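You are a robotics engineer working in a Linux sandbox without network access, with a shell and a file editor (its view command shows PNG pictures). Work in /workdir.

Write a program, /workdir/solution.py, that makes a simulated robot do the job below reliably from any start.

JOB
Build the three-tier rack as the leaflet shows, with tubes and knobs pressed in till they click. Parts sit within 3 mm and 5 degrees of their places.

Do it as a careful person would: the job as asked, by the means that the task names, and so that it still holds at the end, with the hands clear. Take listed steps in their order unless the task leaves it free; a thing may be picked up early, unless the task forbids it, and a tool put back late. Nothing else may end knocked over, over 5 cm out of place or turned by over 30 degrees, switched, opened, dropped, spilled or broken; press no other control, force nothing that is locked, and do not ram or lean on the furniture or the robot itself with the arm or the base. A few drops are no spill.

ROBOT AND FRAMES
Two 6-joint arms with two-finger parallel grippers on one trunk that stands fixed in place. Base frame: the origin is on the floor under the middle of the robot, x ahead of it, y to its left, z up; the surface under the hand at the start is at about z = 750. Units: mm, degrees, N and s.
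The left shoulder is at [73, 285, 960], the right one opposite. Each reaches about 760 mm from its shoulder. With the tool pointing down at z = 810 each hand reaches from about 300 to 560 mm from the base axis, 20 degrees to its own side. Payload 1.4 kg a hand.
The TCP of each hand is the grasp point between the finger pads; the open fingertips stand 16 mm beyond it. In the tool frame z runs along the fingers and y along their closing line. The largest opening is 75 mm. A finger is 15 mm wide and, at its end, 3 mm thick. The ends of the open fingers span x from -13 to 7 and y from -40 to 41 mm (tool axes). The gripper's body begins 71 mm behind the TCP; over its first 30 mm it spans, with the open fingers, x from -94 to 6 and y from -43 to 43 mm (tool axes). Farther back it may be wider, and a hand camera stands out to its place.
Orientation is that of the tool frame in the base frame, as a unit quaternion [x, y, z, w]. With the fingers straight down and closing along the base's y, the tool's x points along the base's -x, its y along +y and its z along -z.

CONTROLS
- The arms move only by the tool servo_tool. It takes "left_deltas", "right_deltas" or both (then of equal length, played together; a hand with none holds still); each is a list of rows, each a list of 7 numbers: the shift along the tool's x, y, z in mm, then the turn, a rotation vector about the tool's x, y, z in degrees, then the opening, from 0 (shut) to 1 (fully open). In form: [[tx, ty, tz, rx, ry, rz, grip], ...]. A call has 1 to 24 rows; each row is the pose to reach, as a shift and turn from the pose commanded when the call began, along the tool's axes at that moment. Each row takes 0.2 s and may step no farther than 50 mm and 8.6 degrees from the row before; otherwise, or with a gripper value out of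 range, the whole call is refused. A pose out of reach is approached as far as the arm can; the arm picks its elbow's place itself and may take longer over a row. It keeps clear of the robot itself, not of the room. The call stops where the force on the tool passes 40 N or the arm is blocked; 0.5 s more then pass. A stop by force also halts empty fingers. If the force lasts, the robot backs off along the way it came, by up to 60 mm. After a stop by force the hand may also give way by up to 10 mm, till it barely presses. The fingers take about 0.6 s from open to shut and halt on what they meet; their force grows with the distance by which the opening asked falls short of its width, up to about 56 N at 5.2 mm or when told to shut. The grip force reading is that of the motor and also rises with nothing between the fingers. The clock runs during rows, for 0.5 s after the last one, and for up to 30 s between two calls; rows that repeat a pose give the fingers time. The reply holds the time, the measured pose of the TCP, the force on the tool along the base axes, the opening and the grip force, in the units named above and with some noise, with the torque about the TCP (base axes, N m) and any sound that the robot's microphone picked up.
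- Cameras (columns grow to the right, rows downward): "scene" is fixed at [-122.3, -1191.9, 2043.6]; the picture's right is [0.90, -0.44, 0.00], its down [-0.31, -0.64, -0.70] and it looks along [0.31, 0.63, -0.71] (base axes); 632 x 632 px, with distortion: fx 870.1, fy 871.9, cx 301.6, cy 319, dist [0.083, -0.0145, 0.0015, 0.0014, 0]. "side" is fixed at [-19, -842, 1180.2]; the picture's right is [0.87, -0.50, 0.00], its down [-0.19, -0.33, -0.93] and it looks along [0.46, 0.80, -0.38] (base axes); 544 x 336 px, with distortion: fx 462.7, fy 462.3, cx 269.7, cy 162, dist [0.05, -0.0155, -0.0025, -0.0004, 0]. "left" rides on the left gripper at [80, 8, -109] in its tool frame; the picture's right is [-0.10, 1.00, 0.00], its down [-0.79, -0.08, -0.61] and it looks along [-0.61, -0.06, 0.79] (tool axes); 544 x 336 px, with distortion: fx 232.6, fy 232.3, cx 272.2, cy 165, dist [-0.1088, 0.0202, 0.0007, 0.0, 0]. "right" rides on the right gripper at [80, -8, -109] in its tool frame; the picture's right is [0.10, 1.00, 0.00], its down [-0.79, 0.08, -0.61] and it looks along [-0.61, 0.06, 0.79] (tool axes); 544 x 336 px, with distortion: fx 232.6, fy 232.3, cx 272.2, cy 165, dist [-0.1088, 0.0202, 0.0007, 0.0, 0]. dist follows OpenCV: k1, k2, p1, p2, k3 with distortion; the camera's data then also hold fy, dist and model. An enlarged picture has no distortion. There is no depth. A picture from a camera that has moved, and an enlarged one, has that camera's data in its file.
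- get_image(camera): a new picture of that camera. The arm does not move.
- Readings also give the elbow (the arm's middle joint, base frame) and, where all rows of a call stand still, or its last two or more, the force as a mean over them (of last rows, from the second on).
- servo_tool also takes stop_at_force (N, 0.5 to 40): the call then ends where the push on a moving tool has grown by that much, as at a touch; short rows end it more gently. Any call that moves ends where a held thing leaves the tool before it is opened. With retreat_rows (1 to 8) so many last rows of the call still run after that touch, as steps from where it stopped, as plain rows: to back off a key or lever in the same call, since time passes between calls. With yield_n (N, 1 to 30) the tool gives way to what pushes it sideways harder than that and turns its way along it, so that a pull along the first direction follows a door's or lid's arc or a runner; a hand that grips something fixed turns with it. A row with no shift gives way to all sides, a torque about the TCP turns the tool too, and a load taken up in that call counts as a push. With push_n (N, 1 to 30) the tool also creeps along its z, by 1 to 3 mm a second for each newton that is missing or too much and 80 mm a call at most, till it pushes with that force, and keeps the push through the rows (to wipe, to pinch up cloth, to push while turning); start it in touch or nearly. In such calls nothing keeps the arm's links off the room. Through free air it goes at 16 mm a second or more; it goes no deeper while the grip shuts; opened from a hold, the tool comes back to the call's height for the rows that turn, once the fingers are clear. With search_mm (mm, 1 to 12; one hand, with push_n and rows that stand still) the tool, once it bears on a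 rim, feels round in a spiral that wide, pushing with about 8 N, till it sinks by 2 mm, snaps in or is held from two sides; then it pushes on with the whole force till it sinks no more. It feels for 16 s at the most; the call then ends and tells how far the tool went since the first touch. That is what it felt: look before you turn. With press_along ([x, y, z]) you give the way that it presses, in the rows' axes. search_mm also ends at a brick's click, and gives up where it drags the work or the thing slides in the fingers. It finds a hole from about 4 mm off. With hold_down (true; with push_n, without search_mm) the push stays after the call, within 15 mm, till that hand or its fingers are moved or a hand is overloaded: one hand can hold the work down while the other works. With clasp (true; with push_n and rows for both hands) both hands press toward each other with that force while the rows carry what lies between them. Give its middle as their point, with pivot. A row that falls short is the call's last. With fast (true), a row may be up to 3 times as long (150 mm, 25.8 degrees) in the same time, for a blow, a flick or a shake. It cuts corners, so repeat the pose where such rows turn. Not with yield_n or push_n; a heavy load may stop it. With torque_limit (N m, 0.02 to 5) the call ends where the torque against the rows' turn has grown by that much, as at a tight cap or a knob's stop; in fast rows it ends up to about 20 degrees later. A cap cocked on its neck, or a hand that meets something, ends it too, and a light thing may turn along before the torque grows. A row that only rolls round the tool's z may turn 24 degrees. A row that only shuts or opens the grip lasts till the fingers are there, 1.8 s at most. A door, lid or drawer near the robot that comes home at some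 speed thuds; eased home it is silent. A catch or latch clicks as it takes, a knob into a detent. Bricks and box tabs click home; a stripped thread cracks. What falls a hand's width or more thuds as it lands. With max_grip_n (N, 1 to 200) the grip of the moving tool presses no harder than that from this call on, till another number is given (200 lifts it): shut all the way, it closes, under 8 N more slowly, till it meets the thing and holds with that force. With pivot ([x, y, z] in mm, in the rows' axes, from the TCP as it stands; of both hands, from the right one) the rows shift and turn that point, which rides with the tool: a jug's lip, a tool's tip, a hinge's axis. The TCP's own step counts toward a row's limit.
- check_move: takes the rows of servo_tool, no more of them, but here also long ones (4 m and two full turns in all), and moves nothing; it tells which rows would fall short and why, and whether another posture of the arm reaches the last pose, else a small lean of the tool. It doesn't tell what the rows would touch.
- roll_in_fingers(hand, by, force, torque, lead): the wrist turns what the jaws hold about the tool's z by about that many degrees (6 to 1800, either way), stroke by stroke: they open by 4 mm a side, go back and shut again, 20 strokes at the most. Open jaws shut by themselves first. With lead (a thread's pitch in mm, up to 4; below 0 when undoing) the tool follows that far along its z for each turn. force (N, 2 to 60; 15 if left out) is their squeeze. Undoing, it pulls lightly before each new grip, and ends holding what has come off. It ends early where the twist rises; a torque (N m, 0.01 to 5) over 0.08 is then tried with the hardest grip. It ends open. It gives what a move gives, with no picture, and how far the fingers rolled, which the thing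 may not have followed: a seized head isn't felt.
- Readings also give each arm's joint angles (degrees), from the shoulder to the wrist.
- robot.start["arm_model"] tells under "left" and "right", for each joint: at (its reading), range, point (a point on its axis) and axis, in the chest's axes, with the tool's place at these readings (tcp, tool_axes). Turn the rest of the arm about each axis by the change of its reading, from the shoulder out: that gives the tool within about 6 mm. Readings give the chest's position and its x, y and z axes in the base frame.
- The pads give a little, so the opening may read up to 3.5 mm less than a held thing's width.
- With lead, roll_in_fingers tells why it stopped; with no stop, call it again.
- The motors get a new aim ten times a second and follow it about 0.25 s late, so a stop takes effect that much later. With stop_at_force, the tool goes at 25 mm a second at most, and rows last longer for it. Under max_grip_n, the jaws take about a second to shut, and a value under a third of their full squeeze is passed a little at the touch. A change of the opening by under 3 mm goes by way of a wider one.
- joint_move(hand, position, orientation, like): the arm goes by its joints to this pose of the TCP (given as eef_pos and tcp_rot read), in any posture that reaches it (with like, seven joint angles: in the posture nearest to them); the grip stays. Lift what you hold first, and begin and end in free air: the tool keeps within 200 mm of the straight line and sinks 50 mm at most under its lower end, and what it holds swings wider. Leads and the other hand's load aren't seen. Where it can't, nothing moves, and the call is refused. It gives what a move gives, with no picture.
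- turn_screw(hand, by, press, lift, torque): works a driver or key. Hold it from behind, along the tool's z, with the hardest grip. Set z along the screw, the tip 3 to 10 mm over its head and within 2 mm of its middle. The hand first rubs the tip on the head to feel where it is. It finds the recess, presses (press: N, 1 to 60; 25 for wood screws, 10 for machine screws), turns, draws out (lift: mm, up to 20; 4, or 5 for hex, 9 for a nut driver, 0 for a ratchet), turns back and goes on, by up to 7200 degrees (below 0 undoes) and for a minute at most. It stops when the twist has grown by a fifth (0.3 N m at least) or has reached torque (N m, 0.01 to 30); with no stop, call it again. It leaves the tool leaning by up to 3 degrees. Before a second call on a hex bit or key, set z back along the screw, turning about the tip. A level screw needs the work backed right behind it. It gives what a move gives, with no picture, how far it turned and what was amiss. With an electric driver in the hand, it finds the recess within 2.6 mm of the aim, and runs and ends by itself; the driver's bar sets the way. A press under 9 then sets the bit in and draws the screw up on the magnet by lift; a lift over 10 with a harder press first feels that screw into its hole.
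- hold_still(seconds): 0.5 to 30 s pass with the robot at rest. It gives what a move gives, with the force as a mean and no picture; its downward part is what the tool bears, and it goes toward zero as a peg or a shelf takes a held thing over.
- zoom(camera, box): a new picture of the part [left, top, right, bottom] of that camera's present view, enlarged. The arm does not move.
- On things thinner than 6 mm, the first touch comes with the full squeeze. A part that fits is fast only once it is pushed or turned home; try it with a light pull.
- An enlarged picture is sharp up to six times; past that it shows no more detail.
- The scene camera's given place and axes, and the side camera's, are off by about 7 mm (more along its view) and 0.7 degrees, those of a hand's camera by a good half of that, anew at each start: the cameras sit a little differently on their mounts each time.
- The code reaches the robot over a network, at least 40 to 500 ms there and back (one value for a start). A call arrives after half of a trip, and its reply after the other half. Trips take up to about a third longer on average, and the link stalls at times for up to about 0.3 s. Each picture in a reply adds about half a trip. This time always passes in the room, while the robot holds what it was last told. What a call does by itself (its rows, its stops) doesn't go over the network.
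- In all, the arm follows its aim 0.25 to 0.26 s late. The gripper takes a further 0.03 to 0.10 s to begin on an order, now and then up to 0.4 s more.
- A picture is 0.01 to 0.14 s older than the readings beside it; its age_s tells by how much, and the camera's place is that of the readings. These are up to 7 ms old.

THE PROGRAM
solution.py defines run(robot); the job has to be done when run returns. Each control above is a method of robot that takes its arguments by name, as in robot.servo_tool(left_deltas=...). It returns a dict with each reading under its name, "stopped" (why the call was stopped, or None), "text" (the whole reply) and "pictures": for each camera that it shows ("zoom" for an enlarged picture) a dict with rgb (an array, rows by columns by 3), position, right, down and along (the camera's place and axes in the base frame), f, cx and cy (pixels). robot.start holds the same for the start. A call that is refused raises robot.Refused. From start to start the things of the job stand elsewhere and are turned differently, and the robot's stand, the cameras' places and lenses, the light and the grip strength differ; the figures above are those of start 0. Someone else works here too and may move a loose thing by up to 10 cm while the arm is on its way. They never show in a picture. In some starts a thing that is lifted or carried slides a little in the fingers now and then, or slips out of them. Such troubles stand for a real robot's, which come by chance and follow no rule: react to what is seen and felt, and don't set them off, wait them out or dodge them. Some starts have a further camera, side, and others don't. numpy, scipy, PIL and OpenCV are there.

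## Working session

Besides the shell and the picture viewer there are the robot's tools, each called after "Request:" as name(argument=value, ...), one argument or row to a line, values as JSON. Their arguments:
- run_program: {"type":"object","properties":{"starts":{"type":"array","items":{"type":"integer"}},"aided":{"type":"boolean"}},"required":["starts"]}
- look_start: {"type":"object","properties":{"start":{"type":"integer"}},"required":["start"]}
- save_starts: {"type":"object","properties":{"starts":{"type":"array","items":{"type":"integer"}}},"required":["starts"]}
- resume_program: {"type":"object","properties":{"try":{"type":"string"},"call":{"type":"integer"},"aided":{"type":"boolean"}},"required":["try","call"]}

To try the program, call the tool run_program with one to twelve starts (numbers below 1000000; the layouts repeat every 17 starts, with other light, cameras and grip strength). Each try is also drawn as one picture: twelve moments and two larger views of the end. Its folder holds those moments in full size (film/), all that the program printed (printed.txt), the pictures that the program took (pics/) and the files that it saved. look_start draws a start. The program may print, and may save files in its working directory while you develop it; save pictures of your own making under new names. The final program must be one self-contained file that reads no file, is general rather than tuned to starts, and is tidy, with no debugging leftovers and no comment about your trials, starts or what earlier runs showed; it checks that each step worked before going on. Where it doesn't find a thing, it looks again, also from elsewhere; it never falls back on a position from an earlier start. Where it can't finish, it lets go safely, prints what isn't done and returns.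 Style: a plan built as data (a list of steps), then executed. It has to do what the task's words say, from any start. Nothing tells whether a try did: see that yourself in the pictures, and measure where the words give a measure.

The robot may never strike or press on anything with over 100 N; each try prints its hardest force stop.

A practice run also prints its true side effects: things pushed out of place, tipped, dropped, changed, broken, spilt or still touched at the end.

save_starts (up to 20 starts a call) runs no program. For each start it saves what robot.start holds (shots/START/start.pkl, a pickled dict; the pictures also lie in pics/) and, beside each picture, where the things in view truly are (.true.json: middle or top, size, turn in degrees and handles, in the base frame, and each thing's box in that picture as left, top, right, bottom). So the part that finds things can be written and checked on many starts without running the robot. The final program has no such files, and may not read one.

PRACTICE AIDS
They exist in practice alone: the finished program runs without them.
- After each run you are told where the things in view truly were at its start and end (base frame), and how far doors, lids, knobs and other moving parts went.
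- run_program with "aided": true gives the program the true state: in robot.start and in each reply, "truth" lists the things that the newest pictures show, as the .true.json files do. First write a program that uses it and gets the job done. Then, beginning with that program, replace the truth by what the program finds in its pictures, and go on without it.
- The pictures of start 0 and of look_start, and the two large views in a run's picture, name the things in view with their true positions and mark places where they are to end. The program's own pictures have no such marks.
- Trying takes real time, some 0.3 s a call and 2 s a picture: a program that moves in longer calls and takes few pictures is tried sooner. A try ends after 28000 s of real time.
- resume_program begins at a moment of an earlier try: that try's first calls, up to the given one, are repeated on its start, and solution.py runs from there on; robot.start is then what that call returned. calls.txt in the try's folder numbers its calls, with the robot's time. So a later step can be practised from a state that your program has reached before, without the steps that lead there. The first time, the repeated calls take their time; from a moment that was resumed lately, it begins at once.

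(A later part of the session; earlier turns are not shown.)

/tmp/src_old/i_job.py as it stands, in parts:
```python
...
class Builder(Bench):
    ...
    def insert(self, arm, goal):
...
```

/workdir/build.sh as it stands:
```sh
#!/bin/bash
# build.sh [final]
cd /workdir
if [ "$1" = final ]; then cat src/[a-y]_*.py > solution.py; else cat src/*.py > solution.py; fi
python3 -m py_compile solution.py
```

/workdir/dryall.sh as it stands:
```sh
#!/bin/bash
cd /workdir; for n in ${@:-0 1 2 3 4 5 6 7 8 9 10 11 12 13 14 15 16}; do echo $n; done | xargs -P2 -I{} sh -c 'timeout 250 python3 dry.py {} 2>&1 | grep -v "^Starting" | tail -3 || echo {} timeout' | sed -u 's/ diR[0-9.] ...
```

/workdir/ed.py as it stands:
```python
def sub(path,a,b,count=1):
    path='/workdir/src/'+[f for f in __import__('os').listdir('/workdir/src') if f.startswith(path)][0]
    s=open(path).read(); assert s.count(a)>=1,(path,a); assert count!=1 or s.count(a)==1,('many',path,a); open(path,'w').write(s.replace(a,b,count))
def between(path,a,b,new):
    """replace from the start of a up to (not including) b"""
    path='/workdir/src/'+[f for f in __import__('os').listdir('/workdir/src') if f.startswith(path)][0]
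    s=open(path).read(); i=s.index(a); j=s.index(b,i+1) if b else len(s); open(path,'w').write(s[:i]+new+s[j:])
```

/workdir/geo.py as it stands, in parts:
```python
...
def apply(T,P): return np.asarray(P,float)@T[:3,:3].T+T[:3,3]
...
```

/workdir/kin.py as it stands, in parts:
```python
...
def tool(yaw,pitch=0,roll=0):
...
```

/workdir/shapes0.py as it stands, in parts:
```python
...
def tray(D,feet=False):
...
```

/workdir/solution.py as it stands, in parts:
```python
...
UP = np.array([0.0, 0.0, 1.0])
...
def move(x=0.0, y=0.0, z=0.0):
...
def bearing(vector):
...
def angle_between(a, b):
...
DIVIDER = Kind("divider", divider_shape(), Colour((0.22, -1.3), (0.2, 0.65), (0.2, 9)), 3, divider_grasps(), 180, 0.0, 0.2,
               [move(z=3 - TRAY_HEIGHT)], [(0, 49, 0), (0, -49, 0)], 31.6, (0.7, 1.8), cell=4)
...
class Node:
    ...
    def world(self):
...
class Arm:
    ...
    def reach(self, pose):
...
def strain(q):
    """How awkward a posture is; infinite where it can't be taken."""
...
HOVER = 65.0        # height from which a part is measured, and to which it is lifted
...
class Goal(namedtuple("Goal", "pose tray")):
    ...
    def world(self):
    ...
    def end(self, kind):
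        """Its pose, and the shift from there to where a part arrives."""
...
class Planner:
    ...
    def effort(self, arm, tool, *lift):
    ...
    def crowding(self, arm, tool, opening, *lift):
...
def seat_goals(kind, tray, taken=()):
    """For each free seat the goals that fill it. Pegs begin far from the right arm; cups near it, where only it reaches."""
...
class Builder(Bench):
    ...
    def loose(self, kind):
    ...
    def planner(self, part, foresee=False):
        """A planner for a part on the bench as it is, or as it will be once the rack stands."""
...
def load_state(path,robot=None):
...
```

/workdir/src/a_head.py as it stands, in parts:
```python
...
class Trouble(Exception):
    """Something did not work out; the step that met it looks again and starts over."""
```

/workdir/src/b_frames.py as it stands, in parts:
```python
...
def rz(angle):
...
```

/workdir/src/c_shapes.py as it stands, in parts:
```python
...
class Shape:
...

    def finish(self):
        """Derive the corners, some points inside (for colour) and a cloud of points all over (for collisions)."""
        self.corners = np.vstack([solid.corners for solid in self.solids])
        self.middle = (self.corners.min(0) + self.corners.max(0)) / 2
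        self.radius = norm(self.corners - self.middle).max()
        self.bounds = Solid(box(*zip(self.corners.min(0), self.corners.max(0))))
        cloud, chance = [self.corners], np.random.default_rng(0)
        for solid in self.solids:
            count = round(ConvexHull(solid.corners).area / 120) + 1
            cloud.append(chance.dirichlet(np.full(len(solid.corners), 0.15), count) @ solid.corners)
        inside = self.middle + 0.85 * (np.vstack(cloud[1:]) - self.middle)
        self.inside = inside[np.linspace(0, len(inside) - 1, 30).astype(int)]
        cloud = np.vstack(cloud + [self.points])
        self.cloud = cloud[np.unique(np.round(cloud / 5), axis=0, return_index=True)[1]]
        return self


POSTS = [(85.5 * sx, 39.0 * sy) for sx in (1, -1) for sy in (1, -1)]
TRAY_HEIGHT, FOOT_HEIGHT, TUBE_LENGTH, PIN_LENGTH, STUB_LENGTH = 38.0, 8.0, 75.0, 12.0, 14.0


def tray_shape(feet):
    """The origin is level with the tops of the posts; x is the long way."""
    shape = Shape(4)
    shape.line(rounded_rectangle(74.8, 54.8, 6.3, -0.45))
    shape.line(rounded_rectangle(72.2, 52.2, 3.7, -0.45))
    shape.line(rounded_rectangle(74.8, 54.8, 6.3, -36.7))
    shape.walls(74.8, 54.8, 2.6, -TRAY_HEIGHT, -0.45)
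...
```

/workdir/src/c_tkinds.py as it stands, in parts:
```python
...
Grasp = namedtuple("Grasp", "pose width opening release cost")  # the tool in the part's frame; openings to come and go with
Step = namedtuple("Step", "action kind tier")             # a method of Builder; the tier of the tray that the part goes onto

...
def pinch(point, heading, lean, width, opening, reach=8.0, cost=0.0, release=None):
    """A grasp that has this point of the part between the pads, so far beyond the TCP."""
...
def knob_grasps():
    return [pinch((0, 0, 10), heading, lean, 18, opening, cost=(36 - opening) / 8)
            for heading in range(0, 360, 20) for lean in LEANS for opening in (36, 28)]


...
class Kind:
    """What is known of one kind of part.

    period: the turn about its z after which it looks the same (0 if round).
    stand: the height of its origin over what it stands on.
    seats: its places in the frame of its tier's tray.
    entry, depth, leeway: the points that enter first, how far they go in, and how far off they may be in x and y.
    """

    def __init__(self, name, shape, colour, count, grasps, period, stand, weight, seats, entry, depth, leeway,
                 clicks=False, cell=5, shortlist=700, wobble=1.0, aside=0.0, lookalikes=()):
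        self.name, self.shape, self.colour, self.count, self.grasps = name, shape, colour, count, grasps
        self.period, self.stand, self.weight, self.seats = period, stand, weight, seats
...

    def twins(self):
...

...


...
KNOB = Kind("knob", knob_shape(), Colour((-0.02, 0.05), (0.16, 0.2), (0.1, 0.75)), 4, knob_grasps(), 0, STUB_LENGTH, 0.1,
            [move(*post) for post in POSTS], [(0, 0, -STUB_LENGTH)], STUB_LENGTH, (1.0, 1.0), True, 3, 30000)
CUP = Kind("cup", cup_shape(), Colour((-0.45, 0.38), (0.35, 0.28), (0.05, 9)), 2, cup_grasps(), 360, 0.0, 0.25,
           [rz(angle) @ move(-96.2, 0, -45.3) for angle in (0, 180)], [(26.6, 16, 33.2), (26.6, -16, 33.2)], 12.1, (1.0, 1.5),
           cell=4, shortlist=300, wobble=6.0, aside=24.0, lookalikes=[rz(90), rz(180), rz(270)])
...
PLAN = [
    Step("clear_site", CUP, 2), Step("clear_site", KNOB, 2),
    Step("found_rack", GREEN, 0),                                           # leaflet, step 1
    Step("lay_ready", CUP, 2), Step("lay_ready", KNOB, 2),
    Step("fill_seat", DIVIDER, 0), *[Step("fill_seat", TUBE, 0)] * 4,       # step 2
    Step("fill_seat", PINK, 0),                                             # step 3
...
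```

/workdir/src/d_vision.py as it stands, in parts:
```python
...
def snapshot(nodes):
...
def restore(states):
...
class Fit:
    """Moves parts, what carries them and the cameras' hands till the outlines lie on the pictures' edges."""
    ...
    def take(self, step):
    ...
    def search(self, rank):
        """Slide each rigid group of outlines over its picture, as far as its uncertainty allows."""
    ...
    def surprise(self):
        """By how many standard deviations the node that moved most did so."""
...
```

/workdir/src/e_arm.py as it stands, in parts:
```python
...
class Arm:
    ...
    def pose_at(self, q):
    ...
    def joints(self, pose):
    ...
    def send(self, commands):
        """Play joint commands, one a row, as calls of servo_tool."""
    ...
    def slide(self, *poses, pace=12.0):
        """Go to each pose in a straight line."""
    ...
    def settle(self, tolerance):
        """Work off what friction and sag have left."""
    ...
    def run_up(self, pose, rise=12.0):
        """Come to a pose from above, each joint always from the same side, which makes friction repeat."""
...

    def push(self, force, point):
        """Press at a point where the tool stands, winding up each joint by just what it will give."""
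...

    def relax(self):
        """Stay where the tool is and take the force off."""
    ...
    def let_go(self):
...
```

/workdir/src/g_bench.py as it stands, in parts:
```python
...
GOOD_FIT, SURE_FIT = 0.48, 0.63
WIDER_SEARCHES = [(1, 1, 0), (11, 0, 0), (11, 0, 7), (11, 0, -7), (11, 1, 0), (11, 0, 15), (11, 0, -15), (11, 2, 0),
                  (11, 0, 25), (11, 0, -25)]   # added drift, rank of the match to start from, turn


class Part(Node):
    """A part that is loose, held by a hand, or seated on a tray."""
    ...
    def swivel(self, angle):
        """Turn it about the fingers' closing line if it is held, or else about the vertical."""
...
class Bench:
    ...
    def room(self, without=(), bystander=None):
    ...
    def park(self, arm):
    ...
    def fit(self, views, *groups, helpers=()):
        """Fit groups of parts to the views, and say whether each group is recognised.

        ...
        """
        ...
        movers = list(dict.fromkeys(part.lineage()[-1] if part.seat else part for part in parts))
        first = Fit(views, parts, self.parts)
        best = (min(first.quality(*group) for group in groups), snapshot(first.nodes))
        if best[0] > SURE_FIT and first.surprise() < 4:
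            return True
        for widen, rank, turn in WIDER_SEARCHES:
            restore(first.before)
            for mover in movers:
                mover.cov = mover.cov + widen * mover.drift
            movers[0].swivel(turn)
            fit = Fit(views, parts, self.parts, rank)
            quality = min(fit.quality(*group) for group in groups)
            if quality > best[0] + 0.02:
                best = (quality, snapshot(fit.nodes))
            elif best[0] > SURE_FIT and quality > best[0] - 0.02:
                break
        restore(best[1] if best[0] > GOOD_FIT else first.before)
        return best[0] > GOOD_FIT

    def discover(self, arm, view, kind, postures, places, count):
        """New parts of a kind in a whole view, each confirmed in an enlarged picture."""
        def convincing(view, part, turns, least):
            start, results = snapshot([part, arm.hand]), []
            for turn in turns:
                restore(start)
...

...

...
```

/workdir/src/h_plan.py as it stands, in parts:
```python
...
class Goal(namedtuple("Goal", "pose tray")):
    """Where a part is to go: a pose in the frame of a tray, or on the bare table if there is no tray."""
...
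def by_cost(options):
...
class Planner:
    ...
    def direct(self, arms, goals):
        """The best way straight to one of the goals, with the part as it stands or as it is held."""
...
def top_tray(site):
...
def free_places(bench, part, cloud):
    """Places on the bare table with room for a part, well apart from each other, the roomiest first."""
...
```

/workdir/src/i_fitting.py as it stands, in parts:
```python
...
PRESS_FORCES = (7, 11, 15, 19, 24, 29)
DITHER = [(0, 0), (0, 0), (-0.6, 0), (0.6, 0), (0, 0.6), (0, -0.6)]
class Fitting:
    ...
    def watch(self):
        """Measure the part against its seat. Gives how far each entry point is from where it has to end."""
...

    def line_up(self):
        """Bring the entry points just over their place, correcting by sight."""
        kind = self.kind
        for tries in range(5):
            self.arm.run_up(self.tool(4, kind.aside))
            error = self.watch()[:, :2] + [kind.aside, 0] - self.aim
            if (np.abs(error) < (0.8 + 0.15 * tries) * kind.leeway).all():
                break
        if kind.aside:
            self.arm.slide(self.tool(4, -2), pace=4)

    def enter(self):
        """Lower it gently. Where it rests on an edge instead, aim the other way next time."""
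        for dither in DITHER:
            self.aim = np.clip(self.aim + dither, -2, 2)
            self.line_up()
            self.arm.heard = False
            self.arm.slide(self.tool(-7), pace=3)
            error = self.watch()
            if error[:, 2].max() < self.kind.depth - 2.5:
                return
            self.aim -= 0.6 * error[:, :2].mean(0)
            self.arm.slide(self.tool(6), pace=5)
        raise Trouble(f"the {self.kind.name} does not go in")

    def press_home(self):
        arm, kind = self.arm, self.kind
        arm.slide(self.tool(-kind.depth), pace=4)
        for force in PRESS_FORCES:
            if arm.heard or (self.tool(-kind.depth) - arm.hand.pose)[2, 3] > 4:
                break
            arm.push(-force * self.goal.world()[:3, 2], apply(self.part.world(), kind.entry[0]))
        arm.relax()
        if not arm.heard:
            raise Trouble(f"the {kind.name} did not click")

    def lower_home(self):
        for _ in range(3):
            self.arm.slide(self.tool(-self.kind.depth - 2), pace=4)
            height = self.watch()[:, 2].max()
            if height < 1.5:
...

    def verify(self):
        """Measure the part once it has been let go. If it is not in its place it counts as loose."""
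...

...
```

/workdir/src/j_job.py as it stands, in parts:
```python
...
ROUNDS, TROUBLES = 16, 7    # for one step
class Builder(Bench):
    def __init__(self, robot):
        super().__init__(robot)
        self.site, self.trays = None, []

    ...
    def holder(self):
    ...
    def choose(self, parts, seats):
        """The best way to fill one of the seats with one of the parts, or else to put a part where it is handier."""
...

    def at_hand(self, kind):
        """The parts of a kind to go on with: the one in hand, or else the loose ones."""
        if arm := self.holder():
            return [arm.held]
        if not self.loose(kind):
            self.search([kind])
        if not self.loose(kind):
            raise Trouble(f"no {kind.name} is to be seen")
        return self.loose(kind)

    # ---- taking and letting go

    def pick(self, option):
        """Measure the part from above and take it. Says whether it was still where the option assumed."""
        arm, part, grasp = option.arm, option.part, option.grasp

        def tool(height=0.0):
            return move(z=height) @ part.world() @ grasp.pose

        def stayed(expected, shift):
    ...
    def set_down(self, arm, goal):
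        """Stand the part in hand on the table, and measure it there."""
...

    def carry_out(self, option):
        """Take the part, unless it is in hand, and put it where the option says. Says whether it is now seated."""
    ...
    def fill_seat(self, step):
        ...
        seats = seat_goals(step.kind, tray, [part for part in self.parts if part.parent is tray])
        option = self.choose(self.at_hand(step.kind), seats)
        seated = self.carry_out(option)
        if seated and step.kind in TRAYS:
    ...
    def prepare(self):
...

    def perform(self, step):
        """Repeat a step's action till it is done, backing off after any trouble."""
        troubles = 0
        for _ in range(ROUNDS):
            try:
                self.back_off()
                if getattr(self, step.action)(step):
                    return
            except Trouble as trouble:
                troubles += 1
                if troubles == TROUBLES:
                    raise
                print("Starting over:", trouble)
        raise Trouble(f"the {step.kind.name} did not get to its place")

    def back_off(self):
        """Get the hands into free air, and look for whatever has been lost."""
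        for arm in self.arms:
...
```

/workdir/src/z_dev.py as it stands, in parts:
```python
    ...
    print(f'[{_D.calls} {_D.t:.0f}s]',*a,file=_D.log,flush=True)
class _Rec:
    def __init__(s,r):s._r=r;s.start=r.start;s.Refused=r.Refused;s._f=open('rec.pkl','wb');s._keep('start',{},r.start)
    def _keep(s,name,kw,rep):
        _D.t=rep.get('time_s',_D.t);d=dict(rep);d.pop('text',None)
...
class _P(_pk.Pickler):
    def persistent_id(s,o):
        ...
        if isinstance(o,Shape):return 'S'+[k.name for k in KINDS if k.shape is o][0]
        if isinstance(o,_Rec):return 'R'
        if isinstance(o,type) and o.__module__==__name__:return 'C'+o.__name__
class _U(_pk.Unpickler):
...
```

```bash
cd /tmp/w; cat > a1.py <<'E'
import sys;sys.path.insert(0,'/workdir')
import solution as S
from solution import *
n,c,b=S.load_state('/workdir/runs/017_start29/state_0629.pkl')
d=b.loose(DIVIDER)[0];print(d.world()[:3,3],[t.world()[:3,3] for t in b.trays],bearing(b.trays[2].world()[:3,0]))
pl=b.planner(d);goals=seat_goals(DIVIDER,b.trays[2])[0]
arm=b.arms[1]
for g in DIVIDER.grasps:
    t=d.world()@g.pose
    if t[0,0]>0: continue
    r=[]
    for goal in goals:
        p,l=goal.end(DIVIDER);tt=p@g.pose
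        if tt[0,0]<0:
            for z in (0,l[2]):
                q=arm.reach(move(z=z)@tt);r.append((None if q is None else q.round(0),strain(q)))
    print(f'{angle_between(t[:3,2],-UP):.0f}',arm.reach(t).round(0),round(pl.effort(arm,t,0,0,HOVER),1),round(pl.crowding(arm,t,22,0,0,HOVER),1),r)
E
python3 a1.py
```

```text
[ 298.3 -220.8  757.5] [array([ 327.4,   82.5,  795.9]), array([ 327.4,   82.6,  908.9]), array([  327.2,    82.4,  1023. ])] -30.446636004008987
8 [  15.   27.  119.   42.   88.   14.] 0.0 0.3 [(None, inf), (None, inf)]
2 [  16.   19.  129.   31.   90.   16.] 0.0 0.2 [(None, inf), (None, inf)]
12 [  18.   11.  139.   19.   93.   17.] 0.1 0.0 [(None, inf), (None, inf)]
21 [  20.    4.  148.    8.   97.   19.] 0.3 0.1 [(array([54., 39., 41., 79., 87., -4.]), np.float64(0.6215023258901181)), (None, inf)]
26 [  22.    1.  153.    2.   99.   19.] 1.1 0.3 [(array([54., 31., 56., 67., 87., -4.]), np.float64(0.008981751389138077)), (None, inf)]
31 [ 23.  -1. 158.  -5. 101.  20.] inf 0.4 [(array([54., 24., 67., 58., 87., -4.]), np.float64(0.010672155691055939)), (array([54., 31., 43., 75., 86., -4.]), np.float64(0.1282591744214306))]
37 [ 25.  -3. 164. -14. 104.  21.] inf 0.3 [(array([54., 18., 78., 47., 86., -4.]), np.float64(0.01300906538224099)), (array([54., 22., 60., 61., 86., -4.]), np.float64(0.013457746471120727))]
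44 [ 28.  -3. 170. -27. 109.  21.] inf 3.3 [(array([53., 12., 90., 34., 85., -4.]), np.float64(0.016121957171485714)), (array([53., 14., 74., 48., 85., -4.]), np.float64(0.016689738217839516))]
```

```bash
cd /workdir; grep -h -B0 -A0 "TROUBLE" runs/01[3-7]*/log.txt | sed 's/^\[[^]]*\] //' | cut -c1-150 | sort | uniq -c | sort -rn | head -20; for f in runs/01[4-7]*/log.txt; do grep -E "PICK|picked False" $f | grep -B1 -A1 "picked False" | cut -c1-75 | sed "s|^|${f:5:12} |"; done | head -60; awk '/STEP 10 /,/STEP 11 /' runs/017_start22/log.txt | grep -v ' fit' | cut -c1-200 | head -12
```

```text
     87 --
     36 TROUBLE Trouble('the knob did not click') fill_seat|carry_out|run|press_home
     16 TROUBLE Trouble('the left hand finds no place to watch from') fill_seat|insert|viewpoint
     10 TROUBLE Trouble('there is no clear way for the right hand') fill_seat|insert|travel
      8 TROUBLE Trouble('there is no clear way for the left hand') fill_seat|pick|travel
      7 TROUBLE Trouble('there is no way to take a knob to its place') fill_seat|choose
      7 TROUBLE Trouble('there is no way to take a divider to its place') fill_seat|choose
      7 TROUBLE Trouble('no green tray is to be seen') fill_seat|choose
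      5 TROUBLE Trouble('the tube and its seat are not both to be seen') fill_seat|insert|watch
      3 TROUBLE Trouble('the divider does not go in') fill_seat|insert
      1 TROUBLE Trouble('the tube did not click') fill_seat|insert|press_home
      1 TROUBLE Trouble('the right hand cannot reach that far') fill_seat|carry_out|run|enter|slide|line|joints
      1 TROUBLE Trouble('the knob is not where it was') clear_site|pick|locate
      1 TROUBLE Trouble('the green tray is not where it was') fill_seat|set_down|locate
      1 TROUBLE Trouble('the fingers did not close on the cup') lay_ready|carry_out|pick
      1 TROUBLE Trouble('the fingers did not close on the cup') clear_site|pick
      1 TROUBLE Trouble('the divider does not go in') fill_seat|carry_out|run|enter
      1 TROUBLE Trouble('the cup is not where it was') clear_site|pick|locate
      1 TROUBLE Trouble('stopped in row 8 (left hand): the held thing left the tool; the commanded pose is now the measured one') fill_seat|carry_out|pick|ris
017_start26/ [118 185s] PICK cup at [276.7  -6.9 768.1] right cost 1.4 pick [299.9  -6.3
017_start26/ [123 194s] picked False open 19.9 inhand 
017_start26/ [123 194s] PICK cup at [345.7 -16.5 772.9] right cost 1.4 pick [368.7 -16.3
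017_start26/ --
017_start26/ [646 1047s] PICK divider at [ 355.1 -366.1  779.5] right cost 0.6 pick [ 35
017_start26/ [652 1062s] picked False open 21.6 inhand 
017_start26/ [652 1062s] PICK divider at [ 359.8 -366.4  777.1] right cost 1.3 pick [ 35
017_start27/ [536 914s] PICK cream tray at [ 395.5  294.   776.9] left cost 2.1 pick [ 3
017_start27/ [541 922s] picked False open 24.2 inhand 
017_start27/ [541 922s] PICK cream tray at [ 466.5  293.4  775.2] left cost 2.3 pick [ 4
017_start27/ --
017_start27/ [823 1448s] PICK knob at [ 255.  -155.   763.5] left cost 7.4 pick [ 252.5 
017_start27/ [827 1460s] picked False open 36.2 inhand 
017_start27/ [827 1460s] PICK knob at [608.4 -36.5 762.9] left cost 9.8 pick [605.5 -31.
[350 486s] ======== STEP 10 fill_seat pink tray 0
[350 486s] PICK pink tray at [ 524.4  336.5  775.7] left cost 1.7 pick [ 477.6  376.1  783.3] hd 79 lean 12 place [ 384.3   42.7  897.6] hd -30 lean 12 seat
[351 490s] travel left [ 477.3  376.8  848.4] hd 79 lean 13 miss [ 0.3 -0.6 -0.1]
[352 492s] grip left 24 24.0 miss [-1.5 -1.7 -0.4 -0.3  0.3 -0.2]
[359 499s] grip left 0 2.4 miss [ 0.7 -1.8 -0.3 -0.2 -0.3 -0. ]
[361 503s] servo_tool STOP stopped in row 8 (left hand): the held thing left the tool; the commanded pose is now the measured one HEARD None
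[361 503s] TROUBLE Trouble('stopped in row 8 (left hand): the held thing left the tool; the commanded pose is now the measured one') fill_seat|carry_out|pick|rise|slide|follow|send
[363 505s] grip left 24 24.2 miss [ 0.1  0.7 -0.   0.  -0.1  0.1]
[364 508s] travel left [ 317.9  263.5  987.2] hd -8 lean 4 miss [-0.   1.7 -0.8]
[366 508s] PICK pink tray at [ 520.3  339.1  776.8] left cost 1.9 pick [ 503.9  267.4  783.5] hd -12 lean 12 place [ 268.5   50.   897.2] hd -120 lean 12 seat
[367 512s] travel left [ 504.3  267.9  849.1] hd -12 lean 12 miss [-0.5 -0.5 -0.6]
[368 513s] grip left 24 24.2 miss [-0.9 -0.9 -0.9  0.1  0.1 -0.1]
```

```bash
cd /workdir; cp -r src /workdir/src_017; cat > /tmp/w/e.py <<'E'
import sys;sys.path.insert(0,'/workdir')
from ed import *
sub('c_t',"pinch((0, 0, 10), heading, lean, 18,","pinch((0, 0, 13.5), heading, lean, 18,")
sub('c_t','''    entry, depth, leeway: the points that enter first, how far they go in, and how far off they may be in x and y.
''','''    entry, depth, leeway: the points that enter first, how far they go in, and how far off they may be in x and y.
    cell, shortlist: the spacing of the places where it is looked for, and how many of them are tried.
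    wobble: by how much it may be tilted as it stands.
    aside: how far beside its seat it is lined up, where the cameras see it better.
    lookalikes: turns after which it could be mistaken for itself.
''')
between('g_','        first = Fit(views, parts, self.parts)','    def discover','''        first = Fit(views, parts, self.parts)

        def rate(fit):
            quality = min(fit.quality(*group) for group in groups)
            return Rating(quality - np.clip(0.012 * (first.surprise() - 4), 0, 0.1), quality, snapshot(fit.nodes))

        best = rate(first)
        if best.quality > SURE_FIT and first.surprise() < 4:
            return True
        for widen, rank, turn in WIDER_SEARCHES:
            restore(first.before)
            for mover in movers:
                mover.cov = mover.cov + widen * mover.drift
            movers[0].swivel(turn)
            rating = rate(Fit(views, parts, self.parts, rank))
            if rating.merit > best.merit + 0.02:
                best = rating
            elif best.quality > SURE_FIT and rating.merit > best.merit - 0.02:
                break
        restore(best.states if best.quality > GOOD_FIT else first.before)
        return best.quality > GOOD_FIT

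''')
sub('g_','''rank of the match to start from, turn
''','''rank of the match to start from, turn

Rating = namedtuple("Rating", "merit quality states")   # of a fit; the merit is less the farther it is from what was expected
''')
sub('e_','''    def push(self, force, point):''','''    def sink(self, direction, depth):
        """Go on from a run-up by this shift, with no joint starting or turning back for any other reason."""
        pose = self.pose_at(self.q)
        steps = [self.joints(move(*direction * d) @ pose) - self.q for d in np.linspace(0, depth, math.ceil(depth / 2.5) + 1)[1:]]
        self.aim = self.aim + steps[-1]
        self.send([self.command + step for step in steps])

    def push(self, force, point):''')
between('i_','    def line_up','    def verify','''    def line_up(self):
        """Bring the entry points just over their place, correcting by sight. Gives their height."""
        kind = self.kind
        for tries in range(5):
            self.arm.run_up(self.tool(4, kind.aside))
            error = self.watch()
            if (np.abs(error[:, :2] + [kind.aside, 0] - self.aim) < (0.8 + 0.15 * tries) * kind.leeway).all():
                break
        return error[:, 2].mean()

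    def enter(self):
        """Lower it gently. Where it rests on an edge instead, aim the other way next time."""
        arm, kind = self.arm, self.kind
        for dither in DITHER:
            self.aim = np.clip(self.aim + dither, -2, 2)
            height, probe = self.line_up(), min(12, 0.55 * kind.depth)
            arm.heard = False
            if kind.aside:
                arm.slide(self.tool(4, -2), self.tool(-probe, -1), pace=3)
            else:
                arm.sink(-self.goal.world()[:3, 2], height - kind.depth + probe)
            error = self.watch()
            if error[:, 2].max() < kind.depth - 2.5:
                return
            self.aim -= 0.6 * error[:, :2].mean(0)
            arm.slide(self.tool(6), pace=5)
        raise Trouble(f"the {kind.name} does not go in")

    def press(self):
        """Push ever harder till the click is heard, and say whether it was."""
        arm, kind = self.arm, self.kind
        arm.slide(self.tool(-kind.depth), pace=4)
        for force in PRESS_FORCES:
            if arm.heard or (self.tool(-kind.depth) - arm.hand.pose)[2, 3] > 4:
                break
            arm.push(-force * self.goal.world()[:3, 2], apply(self.part.world(), kind.entry[0]))
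        arm.relax()
        return arm.heard

    def press_home(self):
        """Without a click the fingertips may have come down on the post, so it is gripped higher for a second try."""
        arm = self.arm
        if self.press():
            return
        self.watch()
        arm.let_go()
        arm.slide(move(z=3.5) @ self.part.world() @ arm.grasp.pose, pace=3)
        arm.settle(1.0)
        if not arm.take(self.part, arm.grasp):
            raise Trouble(f"the fingers did not close on the {self.kind.name}")
        self.watch()
        if not self.press():
            raise Trouble(f"the {self.kind.name} did not click")

    def lower_home(self):
        for tries in range(3):
            self.arm.slide(self.tool(-self.kind.depth - 2), pace=4)
            height = self.watch()[:, 2].max()
            if height < 2 + tries:
                return
        if height > 5:
            raise Trouble(f"the {self.kind.name} does not go all the way in")

''')
between('j_','    def at_hand','    # ---- taking','''    def at_hand(self, kind):
        """The parts of a kind to go on with: the one in hand, or else the loose ones."""
        if arm := self.holder():
            if arm.held.kind is kind:
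                return [arm.held]
            self.put_away(arm)
        if not self.loose(kind):
            self.search([kind])
        if not self.loose(kind):
            raise Trouble(f"no {kind.name} is to be seen")
        return self.loose(kind)

    def spare_one(self, dividers):
        """All but the divider that best allows the far reach to the top tray."""
        goals, = seat_goals(DIVIDER, top_tray(self.site))
        best = by_cost(self.planner(part).direct(self.arms, goals) for part in dividers)
        return [part for part in dividers if best is None or part is not best.part]

''')
sub('j_','''    def carry_out(self, option):''','''    def put_away(self, arm):
        """Stand the part in hand at any free place."""
        planner, kind = self.planner(arm.held), arm.held.kind
        goals = [Goal(move(*place) @ move(z=kind.stand) @ rz(angle), None)
                 for place in free_places(self, arm.held, planner.room.cloud) for angle in range(0, 360, 30)]
        option = planner.direct([arm], goals)
        if option is None:
            raise Trouble(f"there is no place to put the {kind.name} down")
        self.set_down(arm, option.goal)

    def carry_out(self, option):''')
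sub('j_','''        option = self.choose(self.at_hand(step.kind), seats)
''','''        parts = self.at_hand(step.kind)
        option = self.choose(self.spare_one(parts) if step.kind is DIVIDER and len(parts) > 1 else parts, seats)
''')
between('j_','    def perform','    def back_off','''    def perform(self, step):
        """Repeat a step's action till it is done, backing off after any trouble."""
        troubles = 0
        for _ in range(ROUNDS):
            try:
                self.back_off()
                if getattr(self, step.action)(step):
                    return
            except (Trouble, self.refusal) as trouble:
                troubles += 1
                print("Starting over:", trouble)
                if troubles == TROUBLES:
                    break
        if step.needed:
            raise Trouble(f"the {step.kind.name} did not get to its place")

''')
between('j_','    def finish',None,'''    def finish(self):
        """Put down whatever is still in hand, and take the hands away."""
        for _ in range(3):
            try:
                self.back_off()
                if arm := self.holder():
                    self.put_away(arm)
                for arm in self.arms:
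                    self.park(arm)
                return
            except (Trouble, self.refusal) as trouble:
                print("Clearing the hands again:", trouble)


def run(robot):
    builder, to_do = Builder(robot), list(PLAN)
    try:
        builder.prepare()
        while to_do:
            builder.perform(to_do[0])
            del to_do[0]
    except (Trouble, robot.Refused) as trouble:
        print("Giving up:", trouble)
    builder.finish()
    missing = [f"{step.kind.name} (tier {step.tier + 1})" for step in to_do if step.needed]
    print("Not in place: " + ", ".join(missing) if missing else "The rack is built.")
''')
sub('j_',"self.site, self.trays = None, []","self.site, self.trays, self.refusal = None, [], robot.Refused")
sub('c_t','''Step = namedtuple("Step", "action kind tier")             # a method of Builder; the tier of the tray that the part goes onto''',
'''Step = namedtuple("Step", "action kind tier needed", defaults=[True])   # a method of Builder; the tier that the part goes onto''')
sub('c_t','''Step("clear_site", CUP, 2), Step("clear_site", KNOB, 2),''','''Step("clear_site", CUP, 2, needed=False), Step("clear_site", KNOB, 2, needed=False),''')
sub('c_t','''Step("lay_ready", CUP, 2), Step("lay_ready", KNOB, 2),''','''Step("lay_ready", CUP, 2, needed=False), Step("lay_ready", KNOB, 2, needed=False),''')
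sub('z_',"        if isinstance(o,_Rec):return 'R'","        if isinstance(o,_Rec):return 'R'\n        if isinstance(o,type) and issubclass(o,Exception):return 'CTrouble'")
sub('z_',"s._f=open('rec.pkl','wb')","s._f=open('rec.pkl' if s.keep else '/dev/null','wb')")
sub('z_',"class _Rec:\n","class _Rec:\n    keep=True\n")
E
python3 /tmp/w/e.py && ./build.sh && python3 lint.py; du -sh runs; df -h /workdir | tail -1; timeout 500 ./dryall.sh 12 1 0 9
```

```text
undefined set()
unused {'pics', 'persistent_load', 'glob', 'lay_ready', 'clear_site', 'found_rack', 'fill_seat', 'persistent_id'}
no such attr set()
799M	runs
/dev/vda        252G  2.3G   79G   3% /
12 ok step 24 40s sim 732s site [ 280.   80.] -30 noview [] grL0.8* cuL3.2* diR0.4 tuL0.1 tuR1.4 tuR0.1 tuR1.7 piL1.5 crL1.2 diR1.4 knL2.6 knL2.9 knR2.5 knL3.7 cuR4.4 cuL7.6 set()
1 ok step 24 50s sim 785s site [ 280.   80.] -30 noview [] cuL3.1* knL2.3* grL1.0* cuL7.7* diR0.4 tuL0.1 tuR1.4 tuR0.1 tuR1.7 piL2.8 crL1.2 diR1.4 knL3.6 knR4.4 knR3.2 knR4.1 cuR4.4 cuL7.2 set()
0 ok step 24 31s sim 769s site [340. -10.] 150 noview [] cuR3.1* cuR3.1* grL1.1* cuR3.7* piL1.4 crL2.0 diR0.6 knR3.0 knR3.6 knR2.5 knR2.9 cuR2.1 cuR2.5 set()
9 ok step 24 71s sim 808s site [ 340.   10.] 135 noview [] cuL5.3* cuR1.1* knL2.2* grL0.8* knR2.4* piL1.9 crL0.5 diR0.6 knR3.8 knR3.4 knR3.4 knL4.7 cuR1.3 cuR5.3 set()
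```

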